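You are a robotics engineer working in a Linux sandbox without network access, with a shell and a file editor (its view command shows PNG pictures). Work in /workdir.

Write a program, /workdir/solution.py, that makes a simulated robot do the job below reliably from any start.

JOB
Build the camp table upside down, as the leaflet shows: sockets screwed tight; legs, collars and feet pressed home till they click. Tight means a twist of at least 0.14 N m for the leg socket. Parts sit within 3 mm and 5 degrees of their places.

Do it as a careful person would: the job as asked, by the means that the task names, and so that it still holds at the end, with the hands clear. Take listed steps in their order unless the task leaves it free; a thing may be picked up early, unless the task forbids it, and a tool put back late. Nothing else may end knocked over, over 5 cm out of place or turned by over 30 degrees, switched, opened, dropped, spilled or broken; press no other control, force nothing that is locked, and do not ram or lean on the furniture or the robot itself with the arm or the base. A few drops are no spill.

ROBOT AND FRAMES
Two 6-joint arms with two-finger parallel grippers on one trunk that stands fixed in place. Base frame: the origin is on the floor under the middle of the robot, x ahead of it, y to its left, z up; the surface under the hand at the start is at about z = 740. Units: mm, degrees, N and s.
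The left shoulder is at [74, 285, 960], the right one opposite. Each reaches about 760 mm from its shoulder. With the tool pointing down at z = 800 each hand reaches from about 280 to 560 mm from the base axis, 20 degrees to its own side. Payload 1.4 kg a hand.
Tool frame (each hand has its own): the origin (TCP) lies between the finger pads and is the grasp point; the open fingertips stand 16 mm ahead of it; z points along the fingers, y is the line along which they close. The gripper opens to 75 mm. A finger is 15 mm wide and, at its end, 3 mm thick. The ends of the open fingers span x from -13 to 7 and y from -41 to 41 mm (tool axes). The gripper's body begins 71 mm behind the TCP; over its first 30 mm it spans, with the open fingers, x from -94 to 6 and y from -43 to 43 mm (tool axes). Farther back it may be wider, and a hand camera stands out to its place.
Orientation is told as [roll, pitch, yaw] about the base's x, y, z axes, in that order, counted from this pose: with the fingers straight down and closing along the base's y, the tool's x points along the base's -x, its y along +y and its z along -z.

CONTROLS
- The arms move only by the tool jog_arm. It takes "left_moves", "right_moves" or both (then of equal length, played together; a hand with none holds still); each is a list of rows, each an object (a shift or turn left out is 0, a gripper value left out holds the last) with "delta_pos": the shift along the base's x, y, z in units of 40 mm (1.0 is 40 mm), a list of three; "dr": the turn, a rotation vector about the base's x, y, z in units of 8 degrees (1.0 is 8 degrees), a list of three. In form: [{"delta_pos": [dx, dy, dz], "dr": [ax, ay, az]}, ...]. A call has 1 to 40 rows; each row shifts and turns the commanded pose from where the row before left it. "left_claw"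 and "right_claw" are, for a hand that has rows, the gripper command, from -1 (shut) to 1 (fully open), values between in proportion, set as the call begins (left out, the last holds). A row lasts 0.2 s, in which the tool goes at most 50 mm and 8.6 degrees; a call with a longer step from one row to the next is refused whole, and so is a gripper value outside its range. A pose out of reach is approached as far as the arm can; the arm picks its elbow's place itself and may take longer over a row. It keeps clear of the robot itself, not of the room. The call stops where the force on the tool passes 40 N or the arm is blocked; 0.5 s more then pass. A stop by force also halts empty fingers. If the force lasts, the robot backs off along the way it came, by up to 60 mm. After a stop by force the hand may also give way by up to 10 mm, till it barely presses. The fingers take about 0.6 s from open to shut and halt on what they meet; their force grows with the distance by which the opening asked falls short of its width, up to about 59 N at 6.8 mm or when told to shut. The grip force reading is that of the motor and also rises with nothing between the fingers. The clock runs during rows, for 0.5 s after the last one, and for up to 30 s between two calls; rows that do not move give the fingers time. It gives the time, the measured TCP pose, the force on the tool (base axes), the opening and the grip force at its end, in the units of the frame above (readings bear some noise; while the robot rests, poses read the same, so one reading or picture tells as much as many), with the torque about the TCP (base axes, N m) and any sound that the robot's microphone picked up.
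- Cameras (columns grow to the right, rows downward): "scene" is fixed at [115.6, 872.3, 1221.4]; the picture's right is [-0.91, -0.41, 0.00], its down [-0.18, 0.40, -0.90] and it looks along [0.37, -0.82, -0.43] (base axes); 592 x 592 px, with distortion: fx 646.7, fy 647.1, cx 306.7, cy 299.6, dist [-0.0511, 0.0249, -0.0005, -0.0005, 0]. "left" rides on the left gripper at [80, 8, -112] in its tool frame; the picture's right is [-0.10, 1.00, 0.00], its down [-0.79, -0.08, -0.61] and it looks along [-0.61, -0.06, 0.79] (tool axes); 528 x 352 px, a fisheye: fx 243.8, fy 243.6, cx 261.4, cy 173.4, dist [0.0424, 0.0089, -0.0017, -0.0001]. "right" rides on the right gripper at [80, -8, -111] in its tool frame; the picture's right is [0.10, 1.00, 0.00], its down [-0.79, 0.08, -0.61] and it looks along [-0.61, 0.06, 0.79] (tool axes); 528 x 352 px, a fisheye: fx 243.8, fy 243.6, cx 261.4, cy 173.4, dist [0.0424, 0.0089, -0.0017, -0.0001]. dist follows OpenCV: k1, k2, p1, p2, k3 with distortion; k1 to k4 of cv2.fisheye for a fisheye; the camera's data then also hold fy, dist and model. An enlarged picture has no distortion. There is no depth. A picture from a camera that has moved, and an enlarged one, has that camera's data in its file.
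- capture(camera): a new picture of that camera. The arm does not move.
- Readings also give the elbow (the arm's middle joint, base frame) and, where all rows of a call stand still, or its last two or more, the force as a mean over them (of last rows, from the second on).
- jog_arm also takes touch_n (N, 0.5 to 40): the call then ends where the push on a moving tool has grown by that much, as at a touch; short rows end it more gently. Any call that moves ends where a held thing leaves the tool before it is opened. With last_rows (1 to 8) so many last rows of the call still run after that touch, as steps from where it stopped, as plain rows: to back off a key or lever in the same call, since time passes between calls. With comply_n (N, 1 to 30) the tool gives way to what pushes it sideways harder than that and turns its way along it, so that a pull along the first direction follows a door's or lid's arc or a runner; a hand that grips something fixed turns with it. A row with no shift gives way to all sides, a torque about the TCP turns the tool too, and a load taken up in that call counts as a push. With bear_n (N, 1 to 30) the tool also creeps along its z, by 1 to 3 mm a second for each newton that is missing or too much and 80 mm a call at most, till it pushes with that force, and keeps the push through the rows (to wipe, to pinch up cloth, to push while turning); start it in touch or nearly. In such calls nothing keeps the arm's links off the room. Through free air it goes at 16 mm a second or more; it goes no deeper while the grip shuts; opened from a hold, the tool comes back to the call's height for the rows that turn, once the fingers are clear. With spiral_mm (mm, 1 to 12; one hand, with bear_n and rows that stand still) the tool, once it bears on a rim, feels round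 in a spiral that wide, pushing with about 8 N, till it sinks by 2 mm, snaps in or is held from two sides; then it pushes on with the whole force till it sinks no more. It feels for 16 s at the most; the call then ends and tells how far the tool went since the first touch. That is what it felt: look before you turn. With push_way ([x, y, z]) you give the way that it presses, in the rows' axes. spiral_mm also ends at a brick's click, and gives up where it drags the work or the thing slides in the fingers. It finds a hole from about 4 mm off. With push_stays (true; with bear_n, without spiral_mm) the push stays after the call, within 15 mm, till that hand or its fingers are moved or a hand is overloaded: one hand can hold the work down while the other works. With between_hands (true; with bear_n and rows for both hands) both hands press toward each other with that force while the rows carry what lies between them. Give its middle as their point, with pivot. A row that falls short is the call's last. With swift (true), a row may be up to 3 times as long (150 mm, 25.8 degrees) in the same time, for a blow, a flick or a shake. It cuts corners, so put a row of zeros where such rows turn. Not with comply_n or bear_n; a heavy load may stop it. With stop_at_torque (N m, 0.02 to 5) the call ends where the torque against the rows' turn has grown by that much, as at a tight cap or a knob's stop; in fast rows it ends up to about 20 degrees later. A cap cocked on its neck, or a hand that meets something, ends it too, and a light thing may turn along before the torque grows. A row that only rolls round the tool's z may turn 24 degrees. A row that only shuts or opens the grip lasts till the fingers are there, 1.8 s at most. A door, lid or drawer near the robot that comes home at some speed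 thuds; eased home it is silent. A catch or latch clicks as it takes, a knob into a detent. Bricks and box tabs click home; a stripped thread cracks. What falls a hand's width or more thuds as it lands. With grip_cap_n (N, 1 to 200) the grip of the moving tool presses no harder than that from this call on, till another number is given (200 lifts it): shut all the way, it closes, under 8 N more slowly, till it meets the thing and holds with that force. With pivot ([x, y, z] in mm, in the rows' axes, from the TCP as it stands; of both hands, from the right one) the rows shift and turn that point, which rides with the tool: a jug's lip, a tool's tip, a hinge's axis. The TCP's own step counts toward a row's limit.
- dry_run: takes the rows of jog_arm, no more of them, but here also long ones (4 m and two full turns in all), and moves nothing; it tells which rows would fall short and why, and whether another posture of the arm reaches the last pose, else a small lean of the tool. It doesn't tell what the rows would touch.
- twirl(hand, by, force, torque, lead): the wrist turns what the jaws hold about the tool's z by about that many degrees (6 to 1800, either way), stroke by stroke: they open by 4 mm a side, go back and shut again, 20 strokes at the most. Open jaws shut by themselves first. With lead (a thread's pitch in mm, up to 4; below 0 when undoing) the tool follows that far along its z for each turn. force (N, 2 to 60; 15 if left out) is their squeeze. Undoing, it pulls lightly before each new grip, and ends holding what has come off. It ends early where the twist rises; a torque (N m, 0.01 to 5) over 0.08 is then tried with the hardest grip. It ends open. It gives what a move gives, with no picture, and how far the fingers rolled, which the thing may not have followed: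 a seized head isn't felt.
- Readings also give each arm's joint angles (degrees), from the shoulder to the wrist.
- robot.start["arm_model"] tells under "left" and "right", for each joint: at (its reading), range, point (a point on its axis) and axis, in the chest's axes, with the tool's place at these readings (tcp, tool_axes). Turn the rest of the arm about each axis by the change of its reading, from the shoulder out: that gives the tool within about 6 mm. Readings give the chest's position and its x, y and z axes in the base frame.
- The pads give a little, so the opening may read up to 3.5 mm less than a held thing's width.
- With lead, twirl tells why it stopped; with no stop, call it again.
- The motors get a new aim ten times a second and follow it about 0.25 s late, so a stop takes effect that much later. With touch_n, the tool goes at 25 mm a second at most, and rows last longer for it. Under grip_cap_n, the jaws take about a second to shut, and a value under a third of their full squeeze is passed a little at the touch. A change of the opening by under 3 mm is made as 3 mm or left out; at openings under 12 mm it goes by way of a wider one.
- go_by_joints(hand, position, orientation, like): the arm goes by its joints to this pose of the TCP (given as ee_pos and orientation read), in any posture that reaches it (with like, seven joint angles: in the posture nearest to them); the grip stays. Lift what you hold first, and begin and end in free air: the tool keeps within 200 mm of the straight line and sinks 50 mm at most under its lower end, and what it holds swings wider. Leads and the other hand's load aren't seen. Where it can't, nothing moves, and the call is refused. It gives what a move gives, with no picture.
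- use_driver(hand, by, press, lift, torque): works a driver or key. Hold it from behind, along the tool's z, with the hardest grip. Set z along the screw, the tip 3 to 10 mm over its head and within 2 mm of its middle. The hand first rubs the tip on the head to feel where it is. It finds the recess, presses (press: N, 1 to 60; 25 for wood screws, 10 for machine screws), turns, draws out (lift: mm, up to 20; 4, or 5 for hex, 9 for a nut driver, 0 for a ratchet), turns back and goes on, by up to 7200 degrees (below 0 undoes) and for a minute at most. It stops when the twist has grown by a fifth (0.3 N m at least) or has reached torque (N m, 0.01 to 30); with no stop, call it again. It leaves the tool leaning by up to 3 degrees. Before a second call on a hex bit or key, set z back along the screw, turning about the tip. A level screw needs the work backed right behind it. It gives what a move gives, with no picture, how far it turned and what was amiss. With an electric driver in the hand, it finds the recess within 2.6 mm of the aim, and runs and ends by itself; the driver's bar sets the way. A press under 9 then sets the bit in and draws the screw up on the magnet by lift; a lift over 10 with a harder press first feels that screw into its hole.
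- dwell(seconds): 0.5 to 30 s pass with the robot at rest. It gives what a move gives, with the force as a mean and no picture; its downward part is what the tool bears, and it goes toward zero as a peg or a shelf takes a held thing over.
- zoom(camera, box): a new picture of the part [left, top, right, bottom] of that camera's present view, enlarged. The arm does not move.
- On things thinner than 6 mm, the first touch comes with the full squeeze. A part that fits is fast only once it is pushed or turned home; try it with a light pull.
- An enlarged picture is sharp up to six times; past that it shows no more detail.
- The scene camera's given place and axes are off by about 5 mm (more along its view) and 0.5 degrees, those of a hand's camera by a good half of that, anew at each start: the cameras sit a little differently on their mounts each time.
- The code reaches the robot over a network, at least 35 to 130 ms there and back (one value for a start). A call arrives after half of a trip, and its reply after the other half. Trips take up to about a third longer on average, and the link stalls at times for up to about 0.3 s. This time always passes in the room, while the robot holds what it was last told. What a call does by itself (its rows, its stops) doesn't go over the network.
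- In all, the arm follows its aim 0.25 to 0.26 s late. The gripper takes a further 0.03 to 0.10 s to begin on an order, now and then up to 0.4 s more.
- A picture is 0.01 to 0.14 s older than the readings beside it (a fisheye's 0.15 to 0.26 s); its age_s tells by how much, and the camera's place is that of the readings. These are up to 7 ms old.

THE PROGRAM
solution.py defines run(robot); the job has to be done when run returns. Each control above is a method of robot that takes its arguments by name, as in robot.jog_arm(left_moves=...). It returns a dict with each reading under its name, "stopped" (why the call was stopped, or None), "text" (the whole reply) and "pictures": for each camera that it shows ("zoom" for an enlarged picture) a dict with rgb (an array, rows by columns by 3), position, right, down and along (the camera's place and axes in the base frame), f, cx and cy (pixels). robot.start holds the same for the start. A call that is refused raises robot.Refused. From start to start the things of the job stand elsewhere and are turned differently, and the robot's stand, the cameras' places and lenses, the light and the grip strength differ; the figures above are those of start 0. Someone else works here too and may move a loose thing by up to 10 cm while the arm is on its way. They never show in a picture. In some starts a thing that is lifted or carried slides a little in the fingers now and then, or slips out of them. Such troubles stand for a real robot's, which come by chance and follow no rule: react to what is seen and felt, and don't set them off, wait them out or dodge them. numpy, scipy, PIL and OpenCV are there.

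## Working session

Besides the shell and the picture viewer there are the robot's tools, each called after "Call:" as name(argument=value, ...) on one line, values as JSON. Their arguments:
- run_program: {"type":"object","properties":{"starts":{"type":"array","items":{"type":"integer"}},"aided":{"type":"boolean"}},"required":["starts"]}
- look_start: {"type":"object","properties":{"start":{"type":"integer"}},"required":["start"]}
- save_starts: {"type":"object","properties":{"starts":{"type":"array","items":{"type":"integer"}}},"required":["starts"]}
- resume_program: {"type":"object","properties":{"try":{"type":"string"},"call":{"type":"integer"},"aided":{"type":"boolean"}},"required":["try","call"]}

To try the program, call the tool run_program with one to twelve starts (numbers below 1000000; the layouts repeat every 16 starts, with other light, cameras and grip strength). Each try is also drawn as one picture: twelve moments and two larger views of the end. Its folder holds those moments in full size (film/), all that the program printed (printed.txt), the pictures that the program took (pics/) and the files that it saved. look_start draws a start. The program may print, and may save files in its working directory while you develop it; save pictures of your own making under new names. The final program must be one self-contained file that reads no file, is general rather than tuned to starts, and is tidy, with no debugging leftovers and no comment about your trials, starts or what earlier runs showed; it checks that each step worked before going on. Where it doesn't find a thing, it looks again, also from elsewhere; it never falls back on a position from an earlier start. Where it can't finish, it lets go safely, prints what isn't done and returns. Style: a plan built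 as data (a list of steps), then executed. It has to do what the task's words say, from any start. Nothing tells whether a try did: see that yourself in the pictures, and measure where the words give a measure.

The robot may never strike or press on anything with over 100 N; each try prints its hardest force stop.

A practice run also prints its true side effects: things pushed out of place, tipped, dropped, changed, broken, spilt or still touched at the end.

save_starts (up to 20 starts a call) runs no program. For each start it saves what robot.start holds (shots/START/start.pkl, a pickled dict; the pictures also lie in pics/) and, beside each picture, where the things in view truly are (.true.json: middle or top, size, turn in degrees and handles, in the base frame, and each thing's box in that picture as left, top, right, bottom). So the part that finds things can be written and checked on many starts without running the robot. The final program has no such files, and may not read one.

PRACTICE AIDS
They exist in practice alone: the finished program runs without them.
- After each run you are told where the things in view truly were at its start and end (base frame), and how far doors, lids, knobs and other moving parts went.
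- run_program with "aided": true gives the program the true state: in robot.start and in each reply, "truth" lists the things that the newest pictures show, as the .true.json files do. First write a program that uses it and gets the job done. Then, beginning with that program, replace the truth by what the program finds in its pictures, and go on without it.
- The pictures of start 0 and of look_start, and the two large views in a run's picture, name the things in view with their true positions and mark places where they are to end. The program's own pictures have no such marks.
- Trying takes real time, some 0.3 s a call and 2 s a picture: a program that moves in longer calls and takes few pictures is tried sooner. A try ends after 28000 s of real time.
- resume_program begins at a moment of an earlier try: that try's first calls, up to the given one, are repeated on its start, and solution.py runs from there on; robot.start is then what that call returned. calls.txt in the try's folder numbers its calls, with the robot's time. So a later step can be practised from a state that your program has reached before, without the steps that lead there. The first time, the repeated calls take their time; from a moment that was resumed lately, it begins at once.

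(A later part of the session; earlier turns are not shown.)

```bash
cd /workdir && cat src/i_skills.py
```

```text
# ---------------------------------------------------------------- the work

THREAD, FIRM_TWIST = 1080.0, 0.45
HANDY_RANGE = (335.0, 560.0)
ATTEMPTS = 6


@dataclass(frozen=True)
class Step:
    kind: str
    slot: int
    action: str


class Builder:
    def __init__(self, robot):
        pictures = robot.start["pictures"]
        seats = {hand: inverse(read_pose(robot.start, hand)) @ camera_pose(pictures[hand]) for hand in HANDS}
        self.link, self.belief = Link(robot), Belief(seats)
        self.arms = {hand: Arm(self.link, hand, self.belief) for hand in HANDS}
        self.world = World(self.belief, self.arms)
        self.last_seen, self.surveyed, self.clicks_counted = None, [], 0

    # ---- getting about

    def other(self, arm):
        return self.arms["left" if arm.hand == "right" else "right"]

    def nearer_arm(self, point):
        return self.arms["left" if point[1] > 60 else "right"]

    def travel(self, arm, joints):
        if not self.attempt(self.park, self.other(arm)):
            self.park(arm)
            self.park(self.other(arm))
        self.drive(arm, joints)

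    def drive(self, arm, joints):
        part = self.world.held(arm.hand)
        for margin in (18, 12, 7):
            path = find_path(self.world, arm.hand, joints, arm.width, part and (part.kind, part.local), margin)
            if path is not None:
                return arm.follow(path, 2 * margin)
        raise Setback(f"no clear path for the {arm.hand} arm")

    def park(self, arm, postures=PARKED):
        if norm(arm.joints - postures[arm.hand]) > 8:
            self.drive(arm, postures[arm.hand])

    def back_off(self, arm):
        arm.aim, arm.grasp = arm.reading, None
        arm.slide(self.world.standoff(arm.hand, arm.tool))

    # ---- looking

    def look(self, arm, view=None):
        """Corrects the belief from a picture, a wide one unless given, allowing for the top having been pushed."""
        view, belief = view or arm.capture(), self.belief
        state, covariance = belief.state.copy(), belief.covariance.copy()
        self.world.mask(view)
        for pushed in (0, 5, 15, 15):
            belief.loosen("top", pushed * np.array([0.3, 1, 1]))
            if belief.observe(view, arm.hand, arm.joints):
                return view
            if pushed == 15 and (top := find_top([view], BOARD_HEIGHT)) is not None:
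                belief.state[belief.slots["top"]] = top[:3]
        belief.state, belief.covariance = state, covariance
        return view

    def watch(self, arm):
        """Has the other hand see where this one has pushed the top; returns how far it was turned clockwise."""
        watcher, before = self.other(arm), self.belief.value("top")[0]
        self.belief.loosen("top", [1.5, 3, 3])
        self.look(watcher, watcher.zoom(carry(self.belief.top, block((*-TOP_HALF, 0), (*TOP_HALF, 0)))))
        return before - self.belief.value("top")[0]

    def lookouts(self, arm, targets, distance, count, eyes=(), skip=(), beside=None):
        """Takes a hand's camera to several views of some points and yields each wide picture."""
        eyes = list(eyes)
        for _ in range(count):
            for joints in viewpoints(self.world, arm.hand, targets, distance, eyes, skip, beside)[:3]:
                try:
                    (self.drive if beside else self.travel)(arm, joints)
                except Setback:
                    continue
                view = self.look(arm)
                eyes.append(view.frame[:3, 3])
                yield view
                break

    def close_up(self, arm, points, skip):
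        view = arm.zoom(points)
        self.world.mask(view, skip, view.distance(np.mean(points, 0)) + 5)
        return view

    def get_bearings(self):
        """Finds the top, and calibrates both arms and their cameras against it."""
        scene = self.link.call("capture", camera="scene")["pictures"]["scene"]
        views = [View(scene, camera_pose(scene))] + [arm.capture() for arm in self.arms.values()]
        for arm in self.arms.values():
            if find_top(views, BOARD_HEIGHT) is None:
                arm.follow([WATCHING[arm.hand]], 20)
                views.append(arm.capture())
        if (top := find_top(views, BOARD_HEIGHT)) is None:
            raise Setback("the table top can't be found")
        self.belief.begin(top)
        for hand, arm in self.arms.items():
            middle = self.belief.top[:3, 3] + (0, -60 * SIDE[hand], 0)
            fits = [arm.find_fingers() for _ in self.lookouts(arm, [middle], 260, 4)]
            if not any(fit.quality > 0.45 for fit in fits):
                raise Setback(f"the {hand} fingers don't stand out in the pictures")
            self.belief.eyes[hand] = inverse(max(fits, key=lambda fit: fit.quality).frame) @ self.belief.seats[hand]
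        if norm((self.belief.top - self.belief.board)[:3, 3]) > 12:
            raise Setback("the pictures of the board and the top don't agree")

    def missing(self, kinds):
        return [kind for kind in kinds if sum(part.kind == kind for part in self.world.parts) < STOCK[kind]]

    def inspect(self, arm, view, doubts, first=()):
        """Notes the missing parts that a wide picture shows clearly or bears out; adds what may be one to the doubts."""
        world = self.world
        for point, kinds in [*first, *suspects(world, view)][:24]:
            if not self.missing(kinds) or world.room(balls(point, 0)) < 5:
                continue
            close = view if SHAPES[kinds[0]].long else self.close_up(arm, point + block((-44, -44, -12), (44, 44, 20)), ())
            kind, fit = identify(world, close, point, kinds)
            seen = Sighting(kind, fit, shown(close, kind, fit.frame), view.frame[:3, 3])
            overlaps = world.room(np.vstack([carry_balls(fit.frame, part_balls(kind)), balls(seen.middle, 3)])) < -3
            if overlaps or not self.missing([kind]):
                continue
            backers = [other for other in doubts if seen.bears_out(other)]
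            if seen.clear or backers:
                world.parts.append(Part(kind))
                world.put(world.parts[-1], max(seen, *backers, seen, key=lambda one: one.fit.quality * one.share).fit.frame)
            elif fit.quality > 0.45:
                doubts.append(seen)

    def survey(self, kinds):
        """Looks over the table, and again at whatever was in doubt, until all parts of these kinds are known."""
        def look_at(target, eyes=(), first=()):
            eyes = [*eyes, *(eye for place, eye in self.surveyed if norm(place - target) < 50)]
            for arm in (self.nearer_arm(target), self.other(self.nearer_arm(target))):
                for view in self.lookouts(arm, [target], 220, 1, eyes) if self.missing(kinds) else ():
                    self.surveyed.append((target, view.frame[:3, 3]))
                    return self.inspect(arm, view, doubts, first)

        rounds, doubts, checked = [list(carry(self.belief.board, np.c_[some, np.zeros(len(some))])) for some in SURVEY], [], []
        if self.last_seen is not None:
            near, self.last_seen = np.r_[self.last_seen[:2], BOARD_HEIGHT], None
            places = sorted(sum(rounds, [near]), key=lambda place: norm(place - near))
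            rounds = [places[:1], places[1:4], places[4:9], places[9:]]
        for places in rounds:
            for place in places:
                look_at(place)
            for _ in range(4):
                unsure = [one for one in doubts
                          if self.world.room(balls(one.middle, 0)) > 5 and self.missing(LOOKALIKES[one.kind])
                          and sum(norm(one.middle - place) < 25 for place in checked) < 1 + (one.fit.quality > 0.7)]
                if unsure:
                    best = max(unsure, key=lambda one: one.fit.quality * (1 + one.share))
                    checked.append(best.middle)
                    eyes = [one.eye for one in doubts if norm(one.middle - best.middle) < 25]
                    look_at(best.middle, eyes, [(best.middle, LOOKALIKES[best.kind])])

    def remeasure(self, arm, part):
        """Measures a part again from where the camera is; returns whether it was seen well."""
        world, shape = self.world, SHAPES[part.kind]
        around = carry(world.frame(part), shape.vertices[::12])
        around = np.vstack([around + step for step in block((-9, -9, -4), (9, 9, 4 if part.slot is None else 25))])
        view = self.close_up(arm, around, [part] + (part.slot is not None) * world.stack(part))
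        fit = refit(world, view, part)
        seen = fit.quality > FAIR_FIT[part.kind] - 0.12 and shown(view, part.kind, fit.frame) > 0.25
        if seen:
            world.put(part, fit.frame)
        return seen

    def confirm(self, arm, part):
        """Makes sure with a hand's camera, from several sides if need be, that a part is in its place; else forgets it."""
        world = self.world
        self.belief.loosen("top", [1, 2, 2])
        here = [self.look(arm)] * int(in_view(carry(inverse(arm.tool), [world.middle(part)]), arm.width)[0])
        views = self.lookouts(arm, [world.middle(part)], 220, 2, [view.frame[:3, 3] for view in here], world.stack(part))
        if not any(self.remeasure(arm, part) for _ in itertools.chain(here, views)):
            self.last_seen = world.middle(part) if self.last_seen is None else self.last_seen
            world.parts.remove(part)
            raise Setback(f"a {part.kind} isn't where it should be")

    def measure_hold(self, arm, part):
        """Measures how a part sits in the fingers, where it may have slid or swung; returns whether it was seen well."""
        shape, tool, before = SHAPES[part.kind], arm.tool, self.world.frame(part)
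        view = self.close_up(arm, carry(before, shape.vertices[::12]), [part])
        covariance = doubt([0.3, 3, 0.3], [0.7, 0.3, 0.7], tool[:3, :3]) + doubt(0, [0, 0, 2.5])
        fit = fit_shape([view], shape.pieces, before, covariance, inverse(part.local)[:3, 3])
        fit = unless_slipped(fit, [view], shape, tool, part.local)
        self.world.put(part, fit.frame, arm.hand)
        return fit.quality > 0.45

    def gauge(self, arm, part, supports):
        """Measures a held part against what it goes on, with the other hand's camera as a second eye.

        Returns the covariance of its least certain opening's place, seen from above.
        """
        world, shape, shots = self.world, SHAPES[part.kind], []

        def shoot(viewer):
            for support in supports:
                if in_view(carry(inverse(viewer.tool), [world.mouth(support)]), viewer.width)[0]:
                    around = world.mouth(support) + block((-20, -20, -20), (20, 20, 45))
                    shots.append((self.close_up(viewer, around, [part, *world.stack(support)]), support))

        mouths = np.array([world.mouth(support) for support in supports])
        eyes = [carry(arm.tool, EYE[:3, 3])] if in_view(carry(inverse(arm.tool), mouths), arm.width).any() else []
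        fit = covariance = None
        for k, wide in enumerate(self.lookouts(self.other(arm), mouths, 230, 4, eyes, [part, *supports], arm)):
            for viewer in [self.other(arm)] + [arm] * (k == 0):
                shoot(viewer)
            views = []
            for view, support in shots:
                found = anchored(view.without(shape.pieces, world.frame(part), 3), SHAPES[support.kind], world.frame(support))
                if found:
                    found.hidden = view.hidden
                    views.append(found)
            guesses = [arm.tool @ spin(EY, swing) @ part.local for swing in ((0, -4, 4, -8, 8) if shape.long else (0,))]
            fit = fit_eyes(views, shape, guesses[0]) if shape.rod else best_fit(views, shape.pieces, guesses, doubt(1.5, 2.5))
            fit = unless_slipped(fit, views, shape, arm.tool, part.local)
            covariance = max((fit.scatter(opening) for opening in shape.openings), key=np.trace)
            repeated = k > 0 and any(angle(eye - mouths.mean(0), wide.frame[:3, 3] - mouths.mean(0)) < 10 for eye in eyes)
            if fit.quality > 0.5 and (np.linalg.eigvalsh(covariance)[-1] < (0.55 + 0.15 * k) ** 2 or repeated):
                break
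            eyes.append(wide.frame[:3, 3])
        if fit is not None and fit.quality > 0.45:
            world.put(part, fit.frame, arm.hand)
            return covariance
        if not self.measure_hold(arm, part):
            raise Setback(f"the {part.kind} can't be made out in the fingers")
        return 3.0 * np.eye(2)

    # ---- handling

    def grasp(self, part, move):
        """Comes up to a part, measures it again if it is loose, and closes the fingers on it."""
        def turned_over():
            return norm(twist_between(planned, world.frame(part))[:3]) > 20

        arm, grasp, world, planned = self.arms[move.hand], move.grasp, self.world, self.world.frame(part)
        arm.grip(grasp.opening)
        standoff = inverse(planned) @ world.standoff(arm.hand, planned @ move.pick)
        for doubted in (False, True):
            self.travel(arm, self.belief.joints_for(arm.hand, world.frame(part) @ standoff))
            self.look(arm)
            if part.slot is not None or self.remeasure(arm, part) or doubted:
                break
            self.confirm(arm, part)
            if turned_over():
                break
        tool = world.frame(part) @ move.pick
        joints = self.belief.joints_for(arm.hand, tool)[None]
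        gap = world.gaps(world.obstacles(arm.hand, [part]), arm.hand, joints, grasp.opening)
        if turned_over() or gap < 0 or joint_room(joints) < 1:
            raise Outdated(f"the {part.kind} needs another grip where it lies now")
        arm.grasp = grasp
        arm.slide(world.frame(part) @ standoff @ shift(z=14), 2.5)
        arm.slide(tool, 1.5)
        part.refuge = (part.base, part.local, part.slot)
        part.base, part.local = arm.hand, inverse(grasp.frame)
        arm.pinch(SHAPES[part.kind].squeeze)
        part.local = shift(*(inverse(arm.tool) @ tool)[:3, 3] * (1, 0, 1)) @ part.local
        return arm

    def hold_of(self, arm, part):
        return [replace(arm.grasp, frame=inverse(part.local))]

    def hover(self, arm, part, stance):
        """Carries a held part to over a stance; returns the tool's pose as a function of the part's height above it."""
        world = self.world
        options = (Stance(world, part, world.frame(stance), supports=stance.supports, force=stance.force, spare=spare,
                          choices=self.hold_of(arm, part)).best(arm.hand) for spare in (0, -2.5))
        tool = next((tool for cost, tool in options if np.isfinite(cost)), None)
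        if tool is None:
            raise Setback(f"the {part.kind} can't be put there as it is held")
        local = inverse(world.base(stance.base)) @ tool @ part.local

        def above(height):
            return moved(world.base(stance.base) @ local, height * UP) @ inverse(part.local)

        self.travel(arm, self.belief.joints_for(arm.hand, above(stance.rise)))
        part.refuge = (stance.base, local, stance.supports[0].slot if stance.supports else None)
        self.look(arm)
        self.measure_hold(arm, part)
        arm.slide(above(stance.rise if stance.supports else 5), 2.5 if stance.supports else 2.0)
        return above

    def place(self, arm, part, stance):
        """Lowers a held part into a stance; returns the tool's pose at which it is all down."""
        above = self.hover(arm, part, stance)
        if not stance.supports:
            arm.lower(above(0), -1)
            return above(0)
        mouth, stop = stance.rise - HOVER, THREAD / 300 if part.kind == "socket" else -1
        for _ in range(3):
            axis = part.local[:3, 2]
            covariance = self.gauge(arm, part, stance.supports)
            if angle(axis, part.local[:3, 2]) > 12:
                above = self.hover(arm, part, stance)
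                covariance = self.gauge(arm, part, stance.supports)
            arm.slide(above(mouth + 3.5), 1.3)
            mouths = np.array([self.world.mouth(support) for support in stance.supports])
            if arm.seek(above(mouth), mouths, min(6, 0.45 * (mouth - stop)), covariance):
                part.slot = stance.supports[0].slot
                if arm.lower(above(0), stop) < mouth - min(25, (mouth - stop) / 2):
                    return above(0)
            arm.ease()
            arm.slide(above(stance.rise + 10 * bool(SHAPES[part.kind].rod)), 2.5)
            part.slot = None
            self.belief.loosen("top", [0.7, 2, 2])
        raise Setback(f"the {part.kind} didn't go on")

    def release(self, arm, part, frame):
        """Lets go of a part, which comes to rest at this pose, and backs off."""
        arm.ease()
        arm.grip(arm.grasp.opening)
        self.world.put(part, frame)
        self.back_off(arm)

    def carry_out(self, part, move):
        """Picks a part up and lowers it onto the move's target; returns the arm and the tool's pose there."""
        arm = self.grasp(part, move)
        arm.slide(moved(arm.tool, LIFT * UP))
        return arm, self.place(arm, part, move.target)

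    def shift_aside(self, part, move):
        arm, seat = self.carry_out(part, move)
        self.release(arm, part, seat @ part.local)

    def make_room(self, parts):
        """Moves what is in the way of one of some parts that are hard to take, or else gets that part out into the open."""
        for part in parts:
            for other in blockers(self.world, part):
                if moves := route(self.world, other, havens(self.world, other, part)):
                    return self.shift_aside(other, moves[0])
            if move := freeing_move(self.world, part):
                return self.shift_aside(part, move)
        for part in parts:
            self.confirm(self.nearer_arm(self.world.middle(part)), part)
        raise Setback(f"no {parts[0].kind} can be reached")

    def fetch_early(self, plan):
        """Moves the small parts that are at risk to where they are safe and stay within reach."""
        for _ in range(4):
            if parts := at_risk(self.world, plan):
                if not self.attempt(self.make_room, parts):
                    self.recover()

    def goals(self, part, step):
        frame = self.belief.top @ home(step.kind, step.slot)
        supports = [self.world.fitted(*support) for support in supports_of(step.kind, step.slot)]
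        return [Stance(self.world, part, moved(frame, short * UP), supports=supports, force=16 * (step.action == "press"),
                       extra=short / 25) for short in ((0, 20, 40) if step.action == "thread" else (0,))]

    def deliver(self, step):
        """Starts a part on its seat, regripping and making room as needed; ends holding it there."""
        world, target = self.world, (self.belief.top @ home(step.kind, step.slot))[:3, 3]
        order = {part: norm(world.middle(part) - target) + 200 * world.whim * CHANCE.random() for part in world.parts}
        for _ in range(12):
            if not world.loose(step.kind):
                self.survey([step.kind])
            parts = sorted(world.loose(step.kind), key=lambda part: order.get(part, 0))
            if not parts:
                raise Setback(f"no {step.kind} can be found")
            routes = ((part, route(world, part, self.goals(part, step))) for part in parts)
            part, moves = next(((part, moves) for part, moves in routes if moves), (None, []))
            with contextlib.suppress(Outdated):
                if len(moves) == 1:
                    return part, *self.carry_out(part, moves[0])
                if moves:
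                    order[part] = -1
                    self.shift_aside(part, moves[0])
                else:
                    self.make_room(parts)
        raise Setback(f"no grip takes the {step.kind} to its place")

    def left_on(self, step):
        """The part that an earlier attempt has left on its seat, if any."""
        part = self.world.fitted(step.kind, step.slot)
        if part:
            self.confirm(self.nearer_arm(self.world.middle(part)), part)
        return part

    # ---- fastening

    def bring_in_reach(self, arm, part):
        """Drags the top by the socket on a corner that is hard to reach, where that undoes the turn that tightening gives it."""
        corner = self.world.frame(part)[:3, 3]
        way = np.clip(np.clip(corner[0], *HANDY_RANGE) - corner[0], -55, 55) * EX
        if norm(way) > 15 and np.cross(corner - self.belief.top[:3, 3], way)[2] > 0:
            self.belief.drag_top(corner, arm.drag(way))
            self.look(arm)

    def tighten(self, arm, tools):
        """Turns a socket on with the full grip; returns whether the top turned along or the wrist felt a firm stop."""
        arm.slide(tools(0), 2.0)
        arm.pinch()
        along, twists = [], [0.0]
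        for turn in range(8, 37, 4):
            arm.play([arm.pushing(tools(turn), 1.5)])
            twists.append(arm.reply[arm.hand + "_moment"][2])
            along.append(self.watch(arm))
            if tight := along[-1] > 1.5 or sum(along) > 2.3 or min(twists[-2:]) > FIRM_TWIST:
                break
        arm.play([arm.reading_for(tools(turn))], rest=0)
        arm.grip(arm.grasp.opening)
        return tight

    def screw(self, step):
        """Spins a socket down with fingers that slip once it is seated, then tightens it."""
        world, part, seat = self.world, self.left_on(step), home(step.kind, step.slot)
        if part is None:
            part, arm, _ = self.deliver(step)
            self.bring_in_reach(arm, part)
            self.release(arm, part, self.belief.top @ seat @ shift(z=THREAD / 300))
            self.confirm(self.other(arm), part)
        part.local = seat @ shift(z=max(0.0, THREAD - part.turned) / 300)
        origin = world.frame(part)[:3, 3]
        hand, grasp, spins = longest_stroke(world, part, pose(at=origin))
        arm = self.arms[hand]

        def tools(turns):
            return pose(at=world.frame(part)[:3, 3]) @ spin(UP, spins[0] - turns) @ grasp.frame

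        arm.grip(grasp.opening)
        self.travel(arm, self.belief.joints_for(hand, world.standoff(hand, tools(0))))
        self.park(self.other(arm), WATCHING)
        self.look(arm)
        arm.grasp, squeeze, most = grasp, LIGHT_GRIP, part.turned + 2 * THREAD
        while not part.done:
            if part.turned > most:
                raise Setback("the socket doesn't get tight")
            arm.slide(tools(0), 2.0)
            arm.pinch(squeeze)
            run = np.linspace(0, spins[0] - spins[-1], 2 + int((spins[0] - spins[-1]) / 7.5))
            homeward = np.clip(0.6 * (origin - world.frame(part)[:3, 3]), -4, 4) * (1, 1, 0)
            turned = arm.twist(moved(tools(run), np.outer(run / run[-1], homeward)))
            arm.grip(grasp.opening)
            part.turned += turned
            part.local = seat @ shift(z=max(0.0, THREAD - part.turned) / 300)
            self.watch(arm)
            arm.play(arm.reading_for(tools(run[run < turned + 4][::-1])))
            if part.turned > THREAD + 60:
                part.done, squeeze = self.tighten(arm, tools), min(squeeze + 2, 2 * LIGHT_GRIP)
        self.back_off(arm)

    def press(self, step):
        """Presses a part home, harder and harder till it clicks."""
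        part = self.left_on(step)
        if part is None:
            part, arm, seat = self.deliver(step)
        else:
            arm = self.grasp(part, firmest_move(self.world, part))
            seat = arm.tool
        if SHAPES[part.kind].squeeze < FIRM_GRIP:
            arm.pinch(FIRM_GRIP)
        part.done = self.link.clicks > self.clicks_counted or arm.press(seat, TRAVEL[part.kind])
        if not part.done and arm.holding and arm.strayed(seat):
            arm.ease()
            arm.slide(moved(arm.tool, (TRAVEL[part.kind] + LIFT) * UP))
            part.slot = None
            raise Setback(f"the {part.kind} slid off its seat")
        self.release(arm, part, self.belief.top @ home(step.kind, step.slot))
        if not part.done:
            raise Setback(f"the {part.kind} didn't click")

    def thread(self, step):
        """Slides a brace down two legs."""
        world, part, seat = self.world, self.left_on(step), home(step.kind, step.slot)

        def stuck():
            return carry(inverse(seat) @ part.local, SHAPES[part.kind].openings)[:, 2].max() > 6

        if part is None or stuck():
            if part is None:
                part, arm, _ = self.deliver(step)
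            else:
                arm = self.grasp(part, firmest_move(world, part))
                tool = self.belief.top @ seat @ inverse(part.local)
                if arm.lower(tool, -1) > 6:
                    arm.slide(moved(tool, (TRAVEL[part.kind] + LIFT) * UP), 4.0)
                    part.slot = None
                    self.place(arm, part, self.goals(part, step)[0])
            self.release(arm, part, self.belief.top @ seat)
            self.confirm(self.other(arm), part)
            if stuck():
                raise Setback(f"the {part.kind} is stuck on the legs")
        part.local, part.done = seat, True

    # ---- the whole job

    def put_away(self, arm, part):
        """Sets a held part down in the handiest place, if need be just as it is held."""
        world, hold, frame = self.world, self.hold_of(arm, part), self.world.frame(part)
        options = list(stages(world, part, world.middle(part), hold))
        options += [Stance(world, part, world.rest(part.kind, moved(frame, spot - world.middle(part))), extra=3, choices=hold)
                    for spot in free_spots(world, part, [world.middle(part)] * 3)]
        stance = min(options, key=lambda stance: stance.best(arm.hand)[0] + world.whim * CHANCE.random())
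        self.release(arm, part, self.place(arm, part, stance) @ part.local)

    def free_hand(self, arm):
        """Has a hand let go of what it holds, or see where that has got to if it has slipped out."""
        part = self.world.held(arm.hand)
        arm.ease()
        if part and not arm.holding:
            self.last_seen = self.world.middle(part)
            part.base, part.local, part.slot = part.refuge
            self.release(arm, part, self.world.frame(part))
            self.confirm(arm, part)
        elif part and part.slot is None:
            self.attempt(arm.slide, moved(arm.tool, 25 * UP))
            self.put_away(arm, part)
        elif part:
            self.release(arm, part, self.world.frame(part))
        elif arm.grasp:
            arm.grip(arm.grasp.opening)
            self.back_off(arm)

    def recover(self):
        """Frees both hands after a setback, sees where the top is, and looks for what has gone missing."""
        for arm in list(self.arms.values()) * 4:
            if arm.grasp:
                self.attempt(self.free_hand, arm)
        self.belief.loosen("top", [1.5, 3, 3])
        middle = self.belief.top[:3, 3]
        list(self.lookouts(self.nearer_arm(middle), [middle], 260, 1))
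        if self.last_seen is not None:
            self.attempt(self.survey, STOCK)

    def attempt(self, action, *arguments):
        """Tells whether an action went through; a fit that breaks down counts as a setback too."""
        try:
            action(*arguments)
        except (Setback, ValueError) as setback:
            print(f"Setback: {setback}.")
            return False
        return True

    def perform(self, step):
        self.clicks_counted = self.link.clicks
        getattr(self, step.action)(step)

    def build(self, plan):
        """Works through the plan, kind by kind; a step that fails is put off and tried another way."""
        for kind, steps in itertools.groupby(plan, lambda step: step.kind):
            if kind not in TOPPINGS:
                self.fetch_early(plan)
            waiting = [(step, 0) for step in steps]
            while waiting:
                step, failures = waiting.pop(0)
                if failures == ATTEMPTS:
                    return
                self.world.whim = 0.4 * failures
                if not self.attempt(self.perform, step):
                    waiting.append((step, failures + 1))
                    self.recover()

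    def finish(self, plan):
        """Takes the hands out of the way and tells what isn't done."""
        for arm in self.arms.values():
            if not self.world.held(arm.hand):
                self.attempt(self.park, arm)
        undone = [step for step in plan if not getattr(self.world.fitted(step.kind, step.slot), "done", False)]
        names = ", ".join(f"{step.kind} at corner {step.slot}" for step in undone)
        print(f"Not done: {names}." if undone else "The table is built.")


PLAN = ([Step("socket", slot, "screw") for slot in (1, 0, 2, 3)]
        + [Step("leg", slot, "press") for slot in (1, 0, 3, 2)]
        + [Step("long brace", slot, "thread") for slot in (0, 2)]
        + [Step("short brace", slot, "thread") for slot in (0, 1)]
        + [Step("collar", slot, "press") for slot in (1, 0, 3, 2)]
        + [Step("foot", slot, "press") for slot in (1, 0, 3, 2)])


def run(robot):
    builder = Builder(robot)
    if any(builder.attempt(builder.get_bearings) for _ in range(3)):
        builder.attempt(builder.survey, STOCK)
        builder.build(PLAN)
    builder.finish(PLAN)
```

```bash
cd /workdir && W=170 dev/o 033_start92 40 150; echo ......; W=170 dev/o 033_start92 1180 1310
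```

```text
[40 48] identify [ 563.7 -371.2 755.2] ['socket', 'foot'] -> foot [ 570. -371.9 762.6] tilt 1 q0.97
[43 62] identify [ 524. -336.1 755.1] ['socket', 'foot'] -> socket [ 517.4 -328.4 771.2] tilt 0 q0.73
[44 62] identify [ 491.8 -500.3 755.1] ['socket', 'foot'] -> socket [ 510.7 -508.9 754.2] tilt 96 q0.87
[45 62] identify [ 560.7 -384.6 755.1] ['socket', 'foot'] -> foot [ 570.4 -373.9 762.4] tilt 180 q0.72
[46 62] identify [ 575.7 -471.8 755.1] ['socket', 'foot'] -> socket [ 590. -490.2 754.2] tilt 96 q0.84
[49 72] identify [ 395.9 -198.8 755.2] ['collar'] -> collar [ 393.1 -198.1 757.4] tilt 1 q0.85
[50 72] identify [ 364.1 -112.4 755.2] ['socket', 'foot'] -> foot [ 361.8 -101. 751.6] tilt 0 q0.95
[51 72] identify [ 478.2 -414.4 755.2] ['socket', 'foot'] -> socket [ 496.2 -437.1 765.3] tilt 96 q0.11
[54 84] identify [ 597. -512.4 755.2] ['socket', 'foot'] -> socket [ 595.1 -489.9 754.3] tilt 96 q0.09
[55 84] identify [ 650.5 -337.6 755.2] ['socket', 'foot'] -> foot [ 647.8 -320.5 762.2] tilt 85 q0.74
[56 84] identify [ 652.2 -394. 755.2] ['socket', 'foot'] -> foot [ 651.1 -377.7 762.5] tilt 180 q0.68
[59 91] identify [ 710.4 -334.4 755.1] ['socket', 'foot'] -> socket [ 726.1 -333.7 754.3] tilt 97 q0.73
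[59 91] fetch_early [socket/1 socket/0 socket/2 socket/3 leg/1 leg/0]
[59 91] make_room [<collar board None> <collar board None>]
[59 91] shift_aside <collar board None> M(right ga0+ w22 [-0. 0. 18.8] S[ 409.5 -279.6 751.1]t0)
[59 91] grasp <collar board None> M(right ga0+ w22 [-0. 0. 18.8] S[ 409.5 -279.6 751.1]t0)
[63 106] remeasure right <collar board None>
[64 106] refit collar [ 480.8 -237.4 757.1] tilt 0.6 q0.81 v1.0 moved [-0.3 -0.4 0.1 0.7 0.5 0.1]
[69 113] place right <collar right None> S[ 409.5 -279.6 751.1]t0
[69 113] SETBACK the collar can't be put there as it is held
[69 113] FAILED g [<collar right None> <collar board None>] the collar can't be put there as it is held
[69 113] recover
[69 113] free_hand right
[71 116] put_away right <collar right None>
[71 116] place right <collar right None> S[447.1 6. 757. ]t0
[71 116] SETBACK the collar can't be put there as it is held
[71 116] FAILED g right the collar can't be put there as it is held
[71 116] free_hand right
[73 118] put_away right <collar right None>
[73 118] place right <collar right None> S[447.1 6. 757. ]t0
[73 118] SETBACK the collar can't be put there as it is held
[73 118] FAILED g right the collar can't be put there as it is held
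[73 118] free_hand right
[75 121] put_away right <collar right None>
[75 121] place right <collar right None> S[447.1 6. 757. ]t0
[75 121] SETBACK the collar can't be put there as it is held
[75 121] FAILED g right the collar can't be put there as it is held
[75 121] free_hand right
[77 123] put_away right <collar right None>
[77 123] place right <collar right None> S[447.1 6. 757. ]t0
[77 123] SETBACK the collar can't be put there as it is held
[77 123] FAILED g right the collar can't be put there as it is held
[80 128] make_room [<collar right None> <collar board None>]
[80 128] shift_aside <collar right None> M(right ga0+ w22 [-0. 0. 18.8] S[ 409.2 -279.9 751. ]t0)
[80 128] grasp <collar right None> M(right ga0+ w22 [-0. 0. 18.8] S[ 409.2 -279.9 751. ]t0)
[83 135] remeasure right <collar right None>
[84 135] identify [498.5 -71.4 914.8] ['collar'] -> collar [ 487.3 -105.2 763.1] tilt 0 q0.00
[84 135] refit collar [498.5 -71.4 766.9] tilt 24.7 q0.00 v0.0 moved [ 0. 0. 0. 0. 0. -147.9]
[84 135] confirm right <collar right None>
[85 135] remeasure right <collar right None>
[86 135] identify [498.6 -71.3 914.8] ['collar'] -> collar [ 487.4 -105.1 763.1] tilt 0 q0.00
[86 135] refit collar [498.6 -71.3 766.9] tilt 24.7 q0.00 v0.0 moved [ 0. 0. 0. 0. 0. -147.8]
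[88 139] remeasure right <collar right None>
[89 139] identify [ 489.6 -92.1 1012.4] ['collar'] -> collar [ 506.5 -120.7 762.7] tilt 0 q0.00
[89 139] refit collar [489.6 -92.1 767.6] tilt 35.3 q0.00 v0.0 moved [ 0. 0. 0. 0. 0. -244.7]
[91 144] remeasure right <collar right None>
[92 144] identify [ 473.2 -72.4 1010.8] ['collar'] -> collar [ 456.8 -101.6 762.9] tilt 0 q0.00
[92 144] refit collar [473.2 -72.4 767.8] tilt 35.0 q0.00 v0.0 moved [ 0. 0. 0. 0. 0. -243.]
[92 144] SETBACK a collar isn't where it should be
[92 144] FAILED g [<collar right None> <collar board None>] a collar isn't where it should be
[92 144] recover
[92 144] free_hand right
[97 150] survey {'socket': 4, 'leg': 4, 'long brace': 2, 'short brace': 2, 'collar': 4, 'foot': 4}
......
[1184 1982] place right <collar right None> S[ 574.8 -198.3 881.4]t0
[1187 1985] fit collar [ 571. -196.9 965.1] tilt 0.9 q0.80 n44 moved [-0. 0. 0. 0. 0.1 0.4]
[1188 1986] gauge right <collar right None> [<leg top 0>]
[1192 1991] fit leg [ 575.9 -196.7 935.5] tilt 0.0 q0.84 n118 moved [ 0. -0. -0. 1. 1.6 0.1]
[1192 1991] fit leg [ 573.6 -198.9 936.6] tilt 0.0 q0.64 n131 moved [ 0. 0. -0. -1.3 -0.6 1.2]
[1192 1991] fit collar [ 574.1 -198.7 949.9] tilt 1.3 q0.87 n81 moved [-1.1 0.5 -0.1 -0.2 0.1 -0.6]
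[1192 1991] sd [ 9. 6. 14.9 2.8 3.6 6.4] eyes [-154. 279. 119.] [-137. -27. 50.]
[1194 1994] seek [ 568.3 -199.6 953.8] [[ 574.8 -198.3 935.5]] 6 [[ 0.1 -0.1]
[1199 1999] lower [ 568.3 -199.6 899.8] -1
[1207 2009] press [ 568.3 -199.6 899.8] 54.00
[1221 2026] CHECKPOINT cp14 pics 302 cpu 310
[1221 2026] perform collar/3
[1221 2026] press collar/3
[1221 2026] deliver collar/3
[1221 2026] route collar [ 493.1 -432. 757.5] [M(right ga40+ w22 [-6.1 0. 19.4] S[466.8 93. 881.5]t0)] 0s
[1221 2026] grasp <collar board None> M(right ga40+ w22 [-6.1 0. 19.4] S[466.8 93. 881.5]t0)
[1225 2034] remeasure right <collar board None>
[1226 2034] refit collar [ 493. -432.2 757.6] tilt 0.7 q0.93 v1.0 moved [-0.1 -0.7 -1. -0.1 -0.2 0.1]
[1233 2043] place right <collar right None> S[466.8 93. 881.5]t0
[1236 2049] fit collar [463.1 93.9 973.1] tilt 0.5 q0.84 n52 moved [0. 0.1 0. 0.1 0.3 0.6]
[1237 2051] gauge right <collar right None> [<leg top 3>]
[1241 2053] fit leg [466.4 92.5 937.2] tilt 0.0 q0.69 n125 moved [ 0. -0. -0. 0.1 -0.2 1.9]
[1241 2053] fit leg [465.1 91.8 937. ] tilt 0.0 q0.57 n135 moved [-0. -0. -0. -1.2 -0.9 1.8]
[1241 2053] fit collar [469.7 93. 947.8] tilt 0.2 q0.85 n91 moved [-0.2 -0.1 -0. 1.3 1. -1.7]
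[1241 2053] sd [ 7.4 6.7 14.9 2.1 2.2 6.3] eyes [-216. 224. 152.] [-105. -92. 53.]
[1244 2057] seek [461. 88.5 956.6] [[466.3 92.7 935.3]] 6 [[ 0. -0.]
[1249 2062] lower [461. 88.5 902.6] -1
[1256 2070] press [461. 88.5 902.6] 54.00
[1270 2087] CHECKPOINT cp15 pics 309 cpu 314
[1270 2087] perform collar/2
[1270 2087] press collar/2
[1270 2087] deliver collar/2
[1290 2135] identify [632.5 -25.9 755.4] ['collar'] -> collar [626.2 -23.3 763.6] tilt 1 q1.00
[1290 2135] route collar [626.2 -23.3 763.6] [] 1s
[1290 2135] make_room [<collar top None>]
[1290 2135] confirm right <collar top None>
[1291 2135] remeasure right <collar top None>
[1292 2135] refit collar [625.7 -22.2 763.7] tilt 1.5 q0.98 v1.0 moved [-0.1 -0.7 0.4 -0.4 -0.7 0.1]
[1292 2135] SETBACK no collar can be reached
[1292 2135] FAILED _perform2 collar/2 no collar can be reached
[1292 2135] recover
[1294 2150] CHECKPOINT cp16 pics 322 cpu 338
[1294 2150] perform collar/2
[1294 2150] press collar/2
[1294 2150] deliver collar/2
[1294 2150] route collar [621.5 -26.2 763.7] [] 1s
[1294 2150] make_room [<collar top None>]
[1294 2150] confirm right <collar top None>
[1295 2150] remeasure right <collar top None>
[1296 2150] refit collar [617.4 -23.3 763.7] tilt 1.2 q0.91 v0.8 moved [ 0.4 0.2 -1.4 -3.5 2.8 -0. ]
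[1296 2150] SETBACK no collar can be reached
[1296 2150] FAILED _perform2 collar/2 no collar can be reached
[1296 2150] recover
[1298 2158] CHECKPOINT cp17 pics 325 cpu 345
[1298 2158] perform collar/2
[1298 2158] press collar/2
[1298 2158] deliver collar/2
[1298 2158] route collar [617.5 -22.6 763.7] [] 1s
[1298 2158] make_room [<collar top None>]
[1298 2158] confirm right <collar top None>
[1299 2158] remeasure right <collar top None>
[1300 2158] refit collar [617. -22.6 763.7] tilt 1.5 q0.92 v0.5 moved [-0. -0.2 -0.2 -0.3 -0.2 0. ]
[1300 2158] SETBACK no collar can be reached
[1300 2158] FAILED _perform2 collar/2 no collar can be reached
[1300 2158] recover
[1302 2164] CHECKPOINT cp18 pics 328 cpu 349
[1302 2164] perform collar/2
[1302 2164] press collar/2
[1302 2164] deliver collar/2
[1302 2164] route collar [617.2 -22.9 763.7] [] 0s
[1302 2164] make_room [<collar top None>]
[1302 2164] confirm right <collar top None>
[1303 2164] remeasure right <collar top None>
[1304 2164] refit collar [617.3 -23.1 763.7] tilt 1.6 q0.90 v0.7 moved [ 0.1 -0.1 -0.6 0.3 -0.2 0. ]
[1304 2164] SETBACK no collar can be reached
[1304 2164] FAILED _perform2 collar/2 no collar can be reached
[1304 2164] recover
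[1306 2169] finish [socket/1 socket/0 socket/2 socket/3 leg/1 leg/0]
Not done: collar at corner 2, foot at corner 1, foot at corner 0, foot at corner 3, foot at corner 2.
[1307 2173] END pics 331 cpu 354
```

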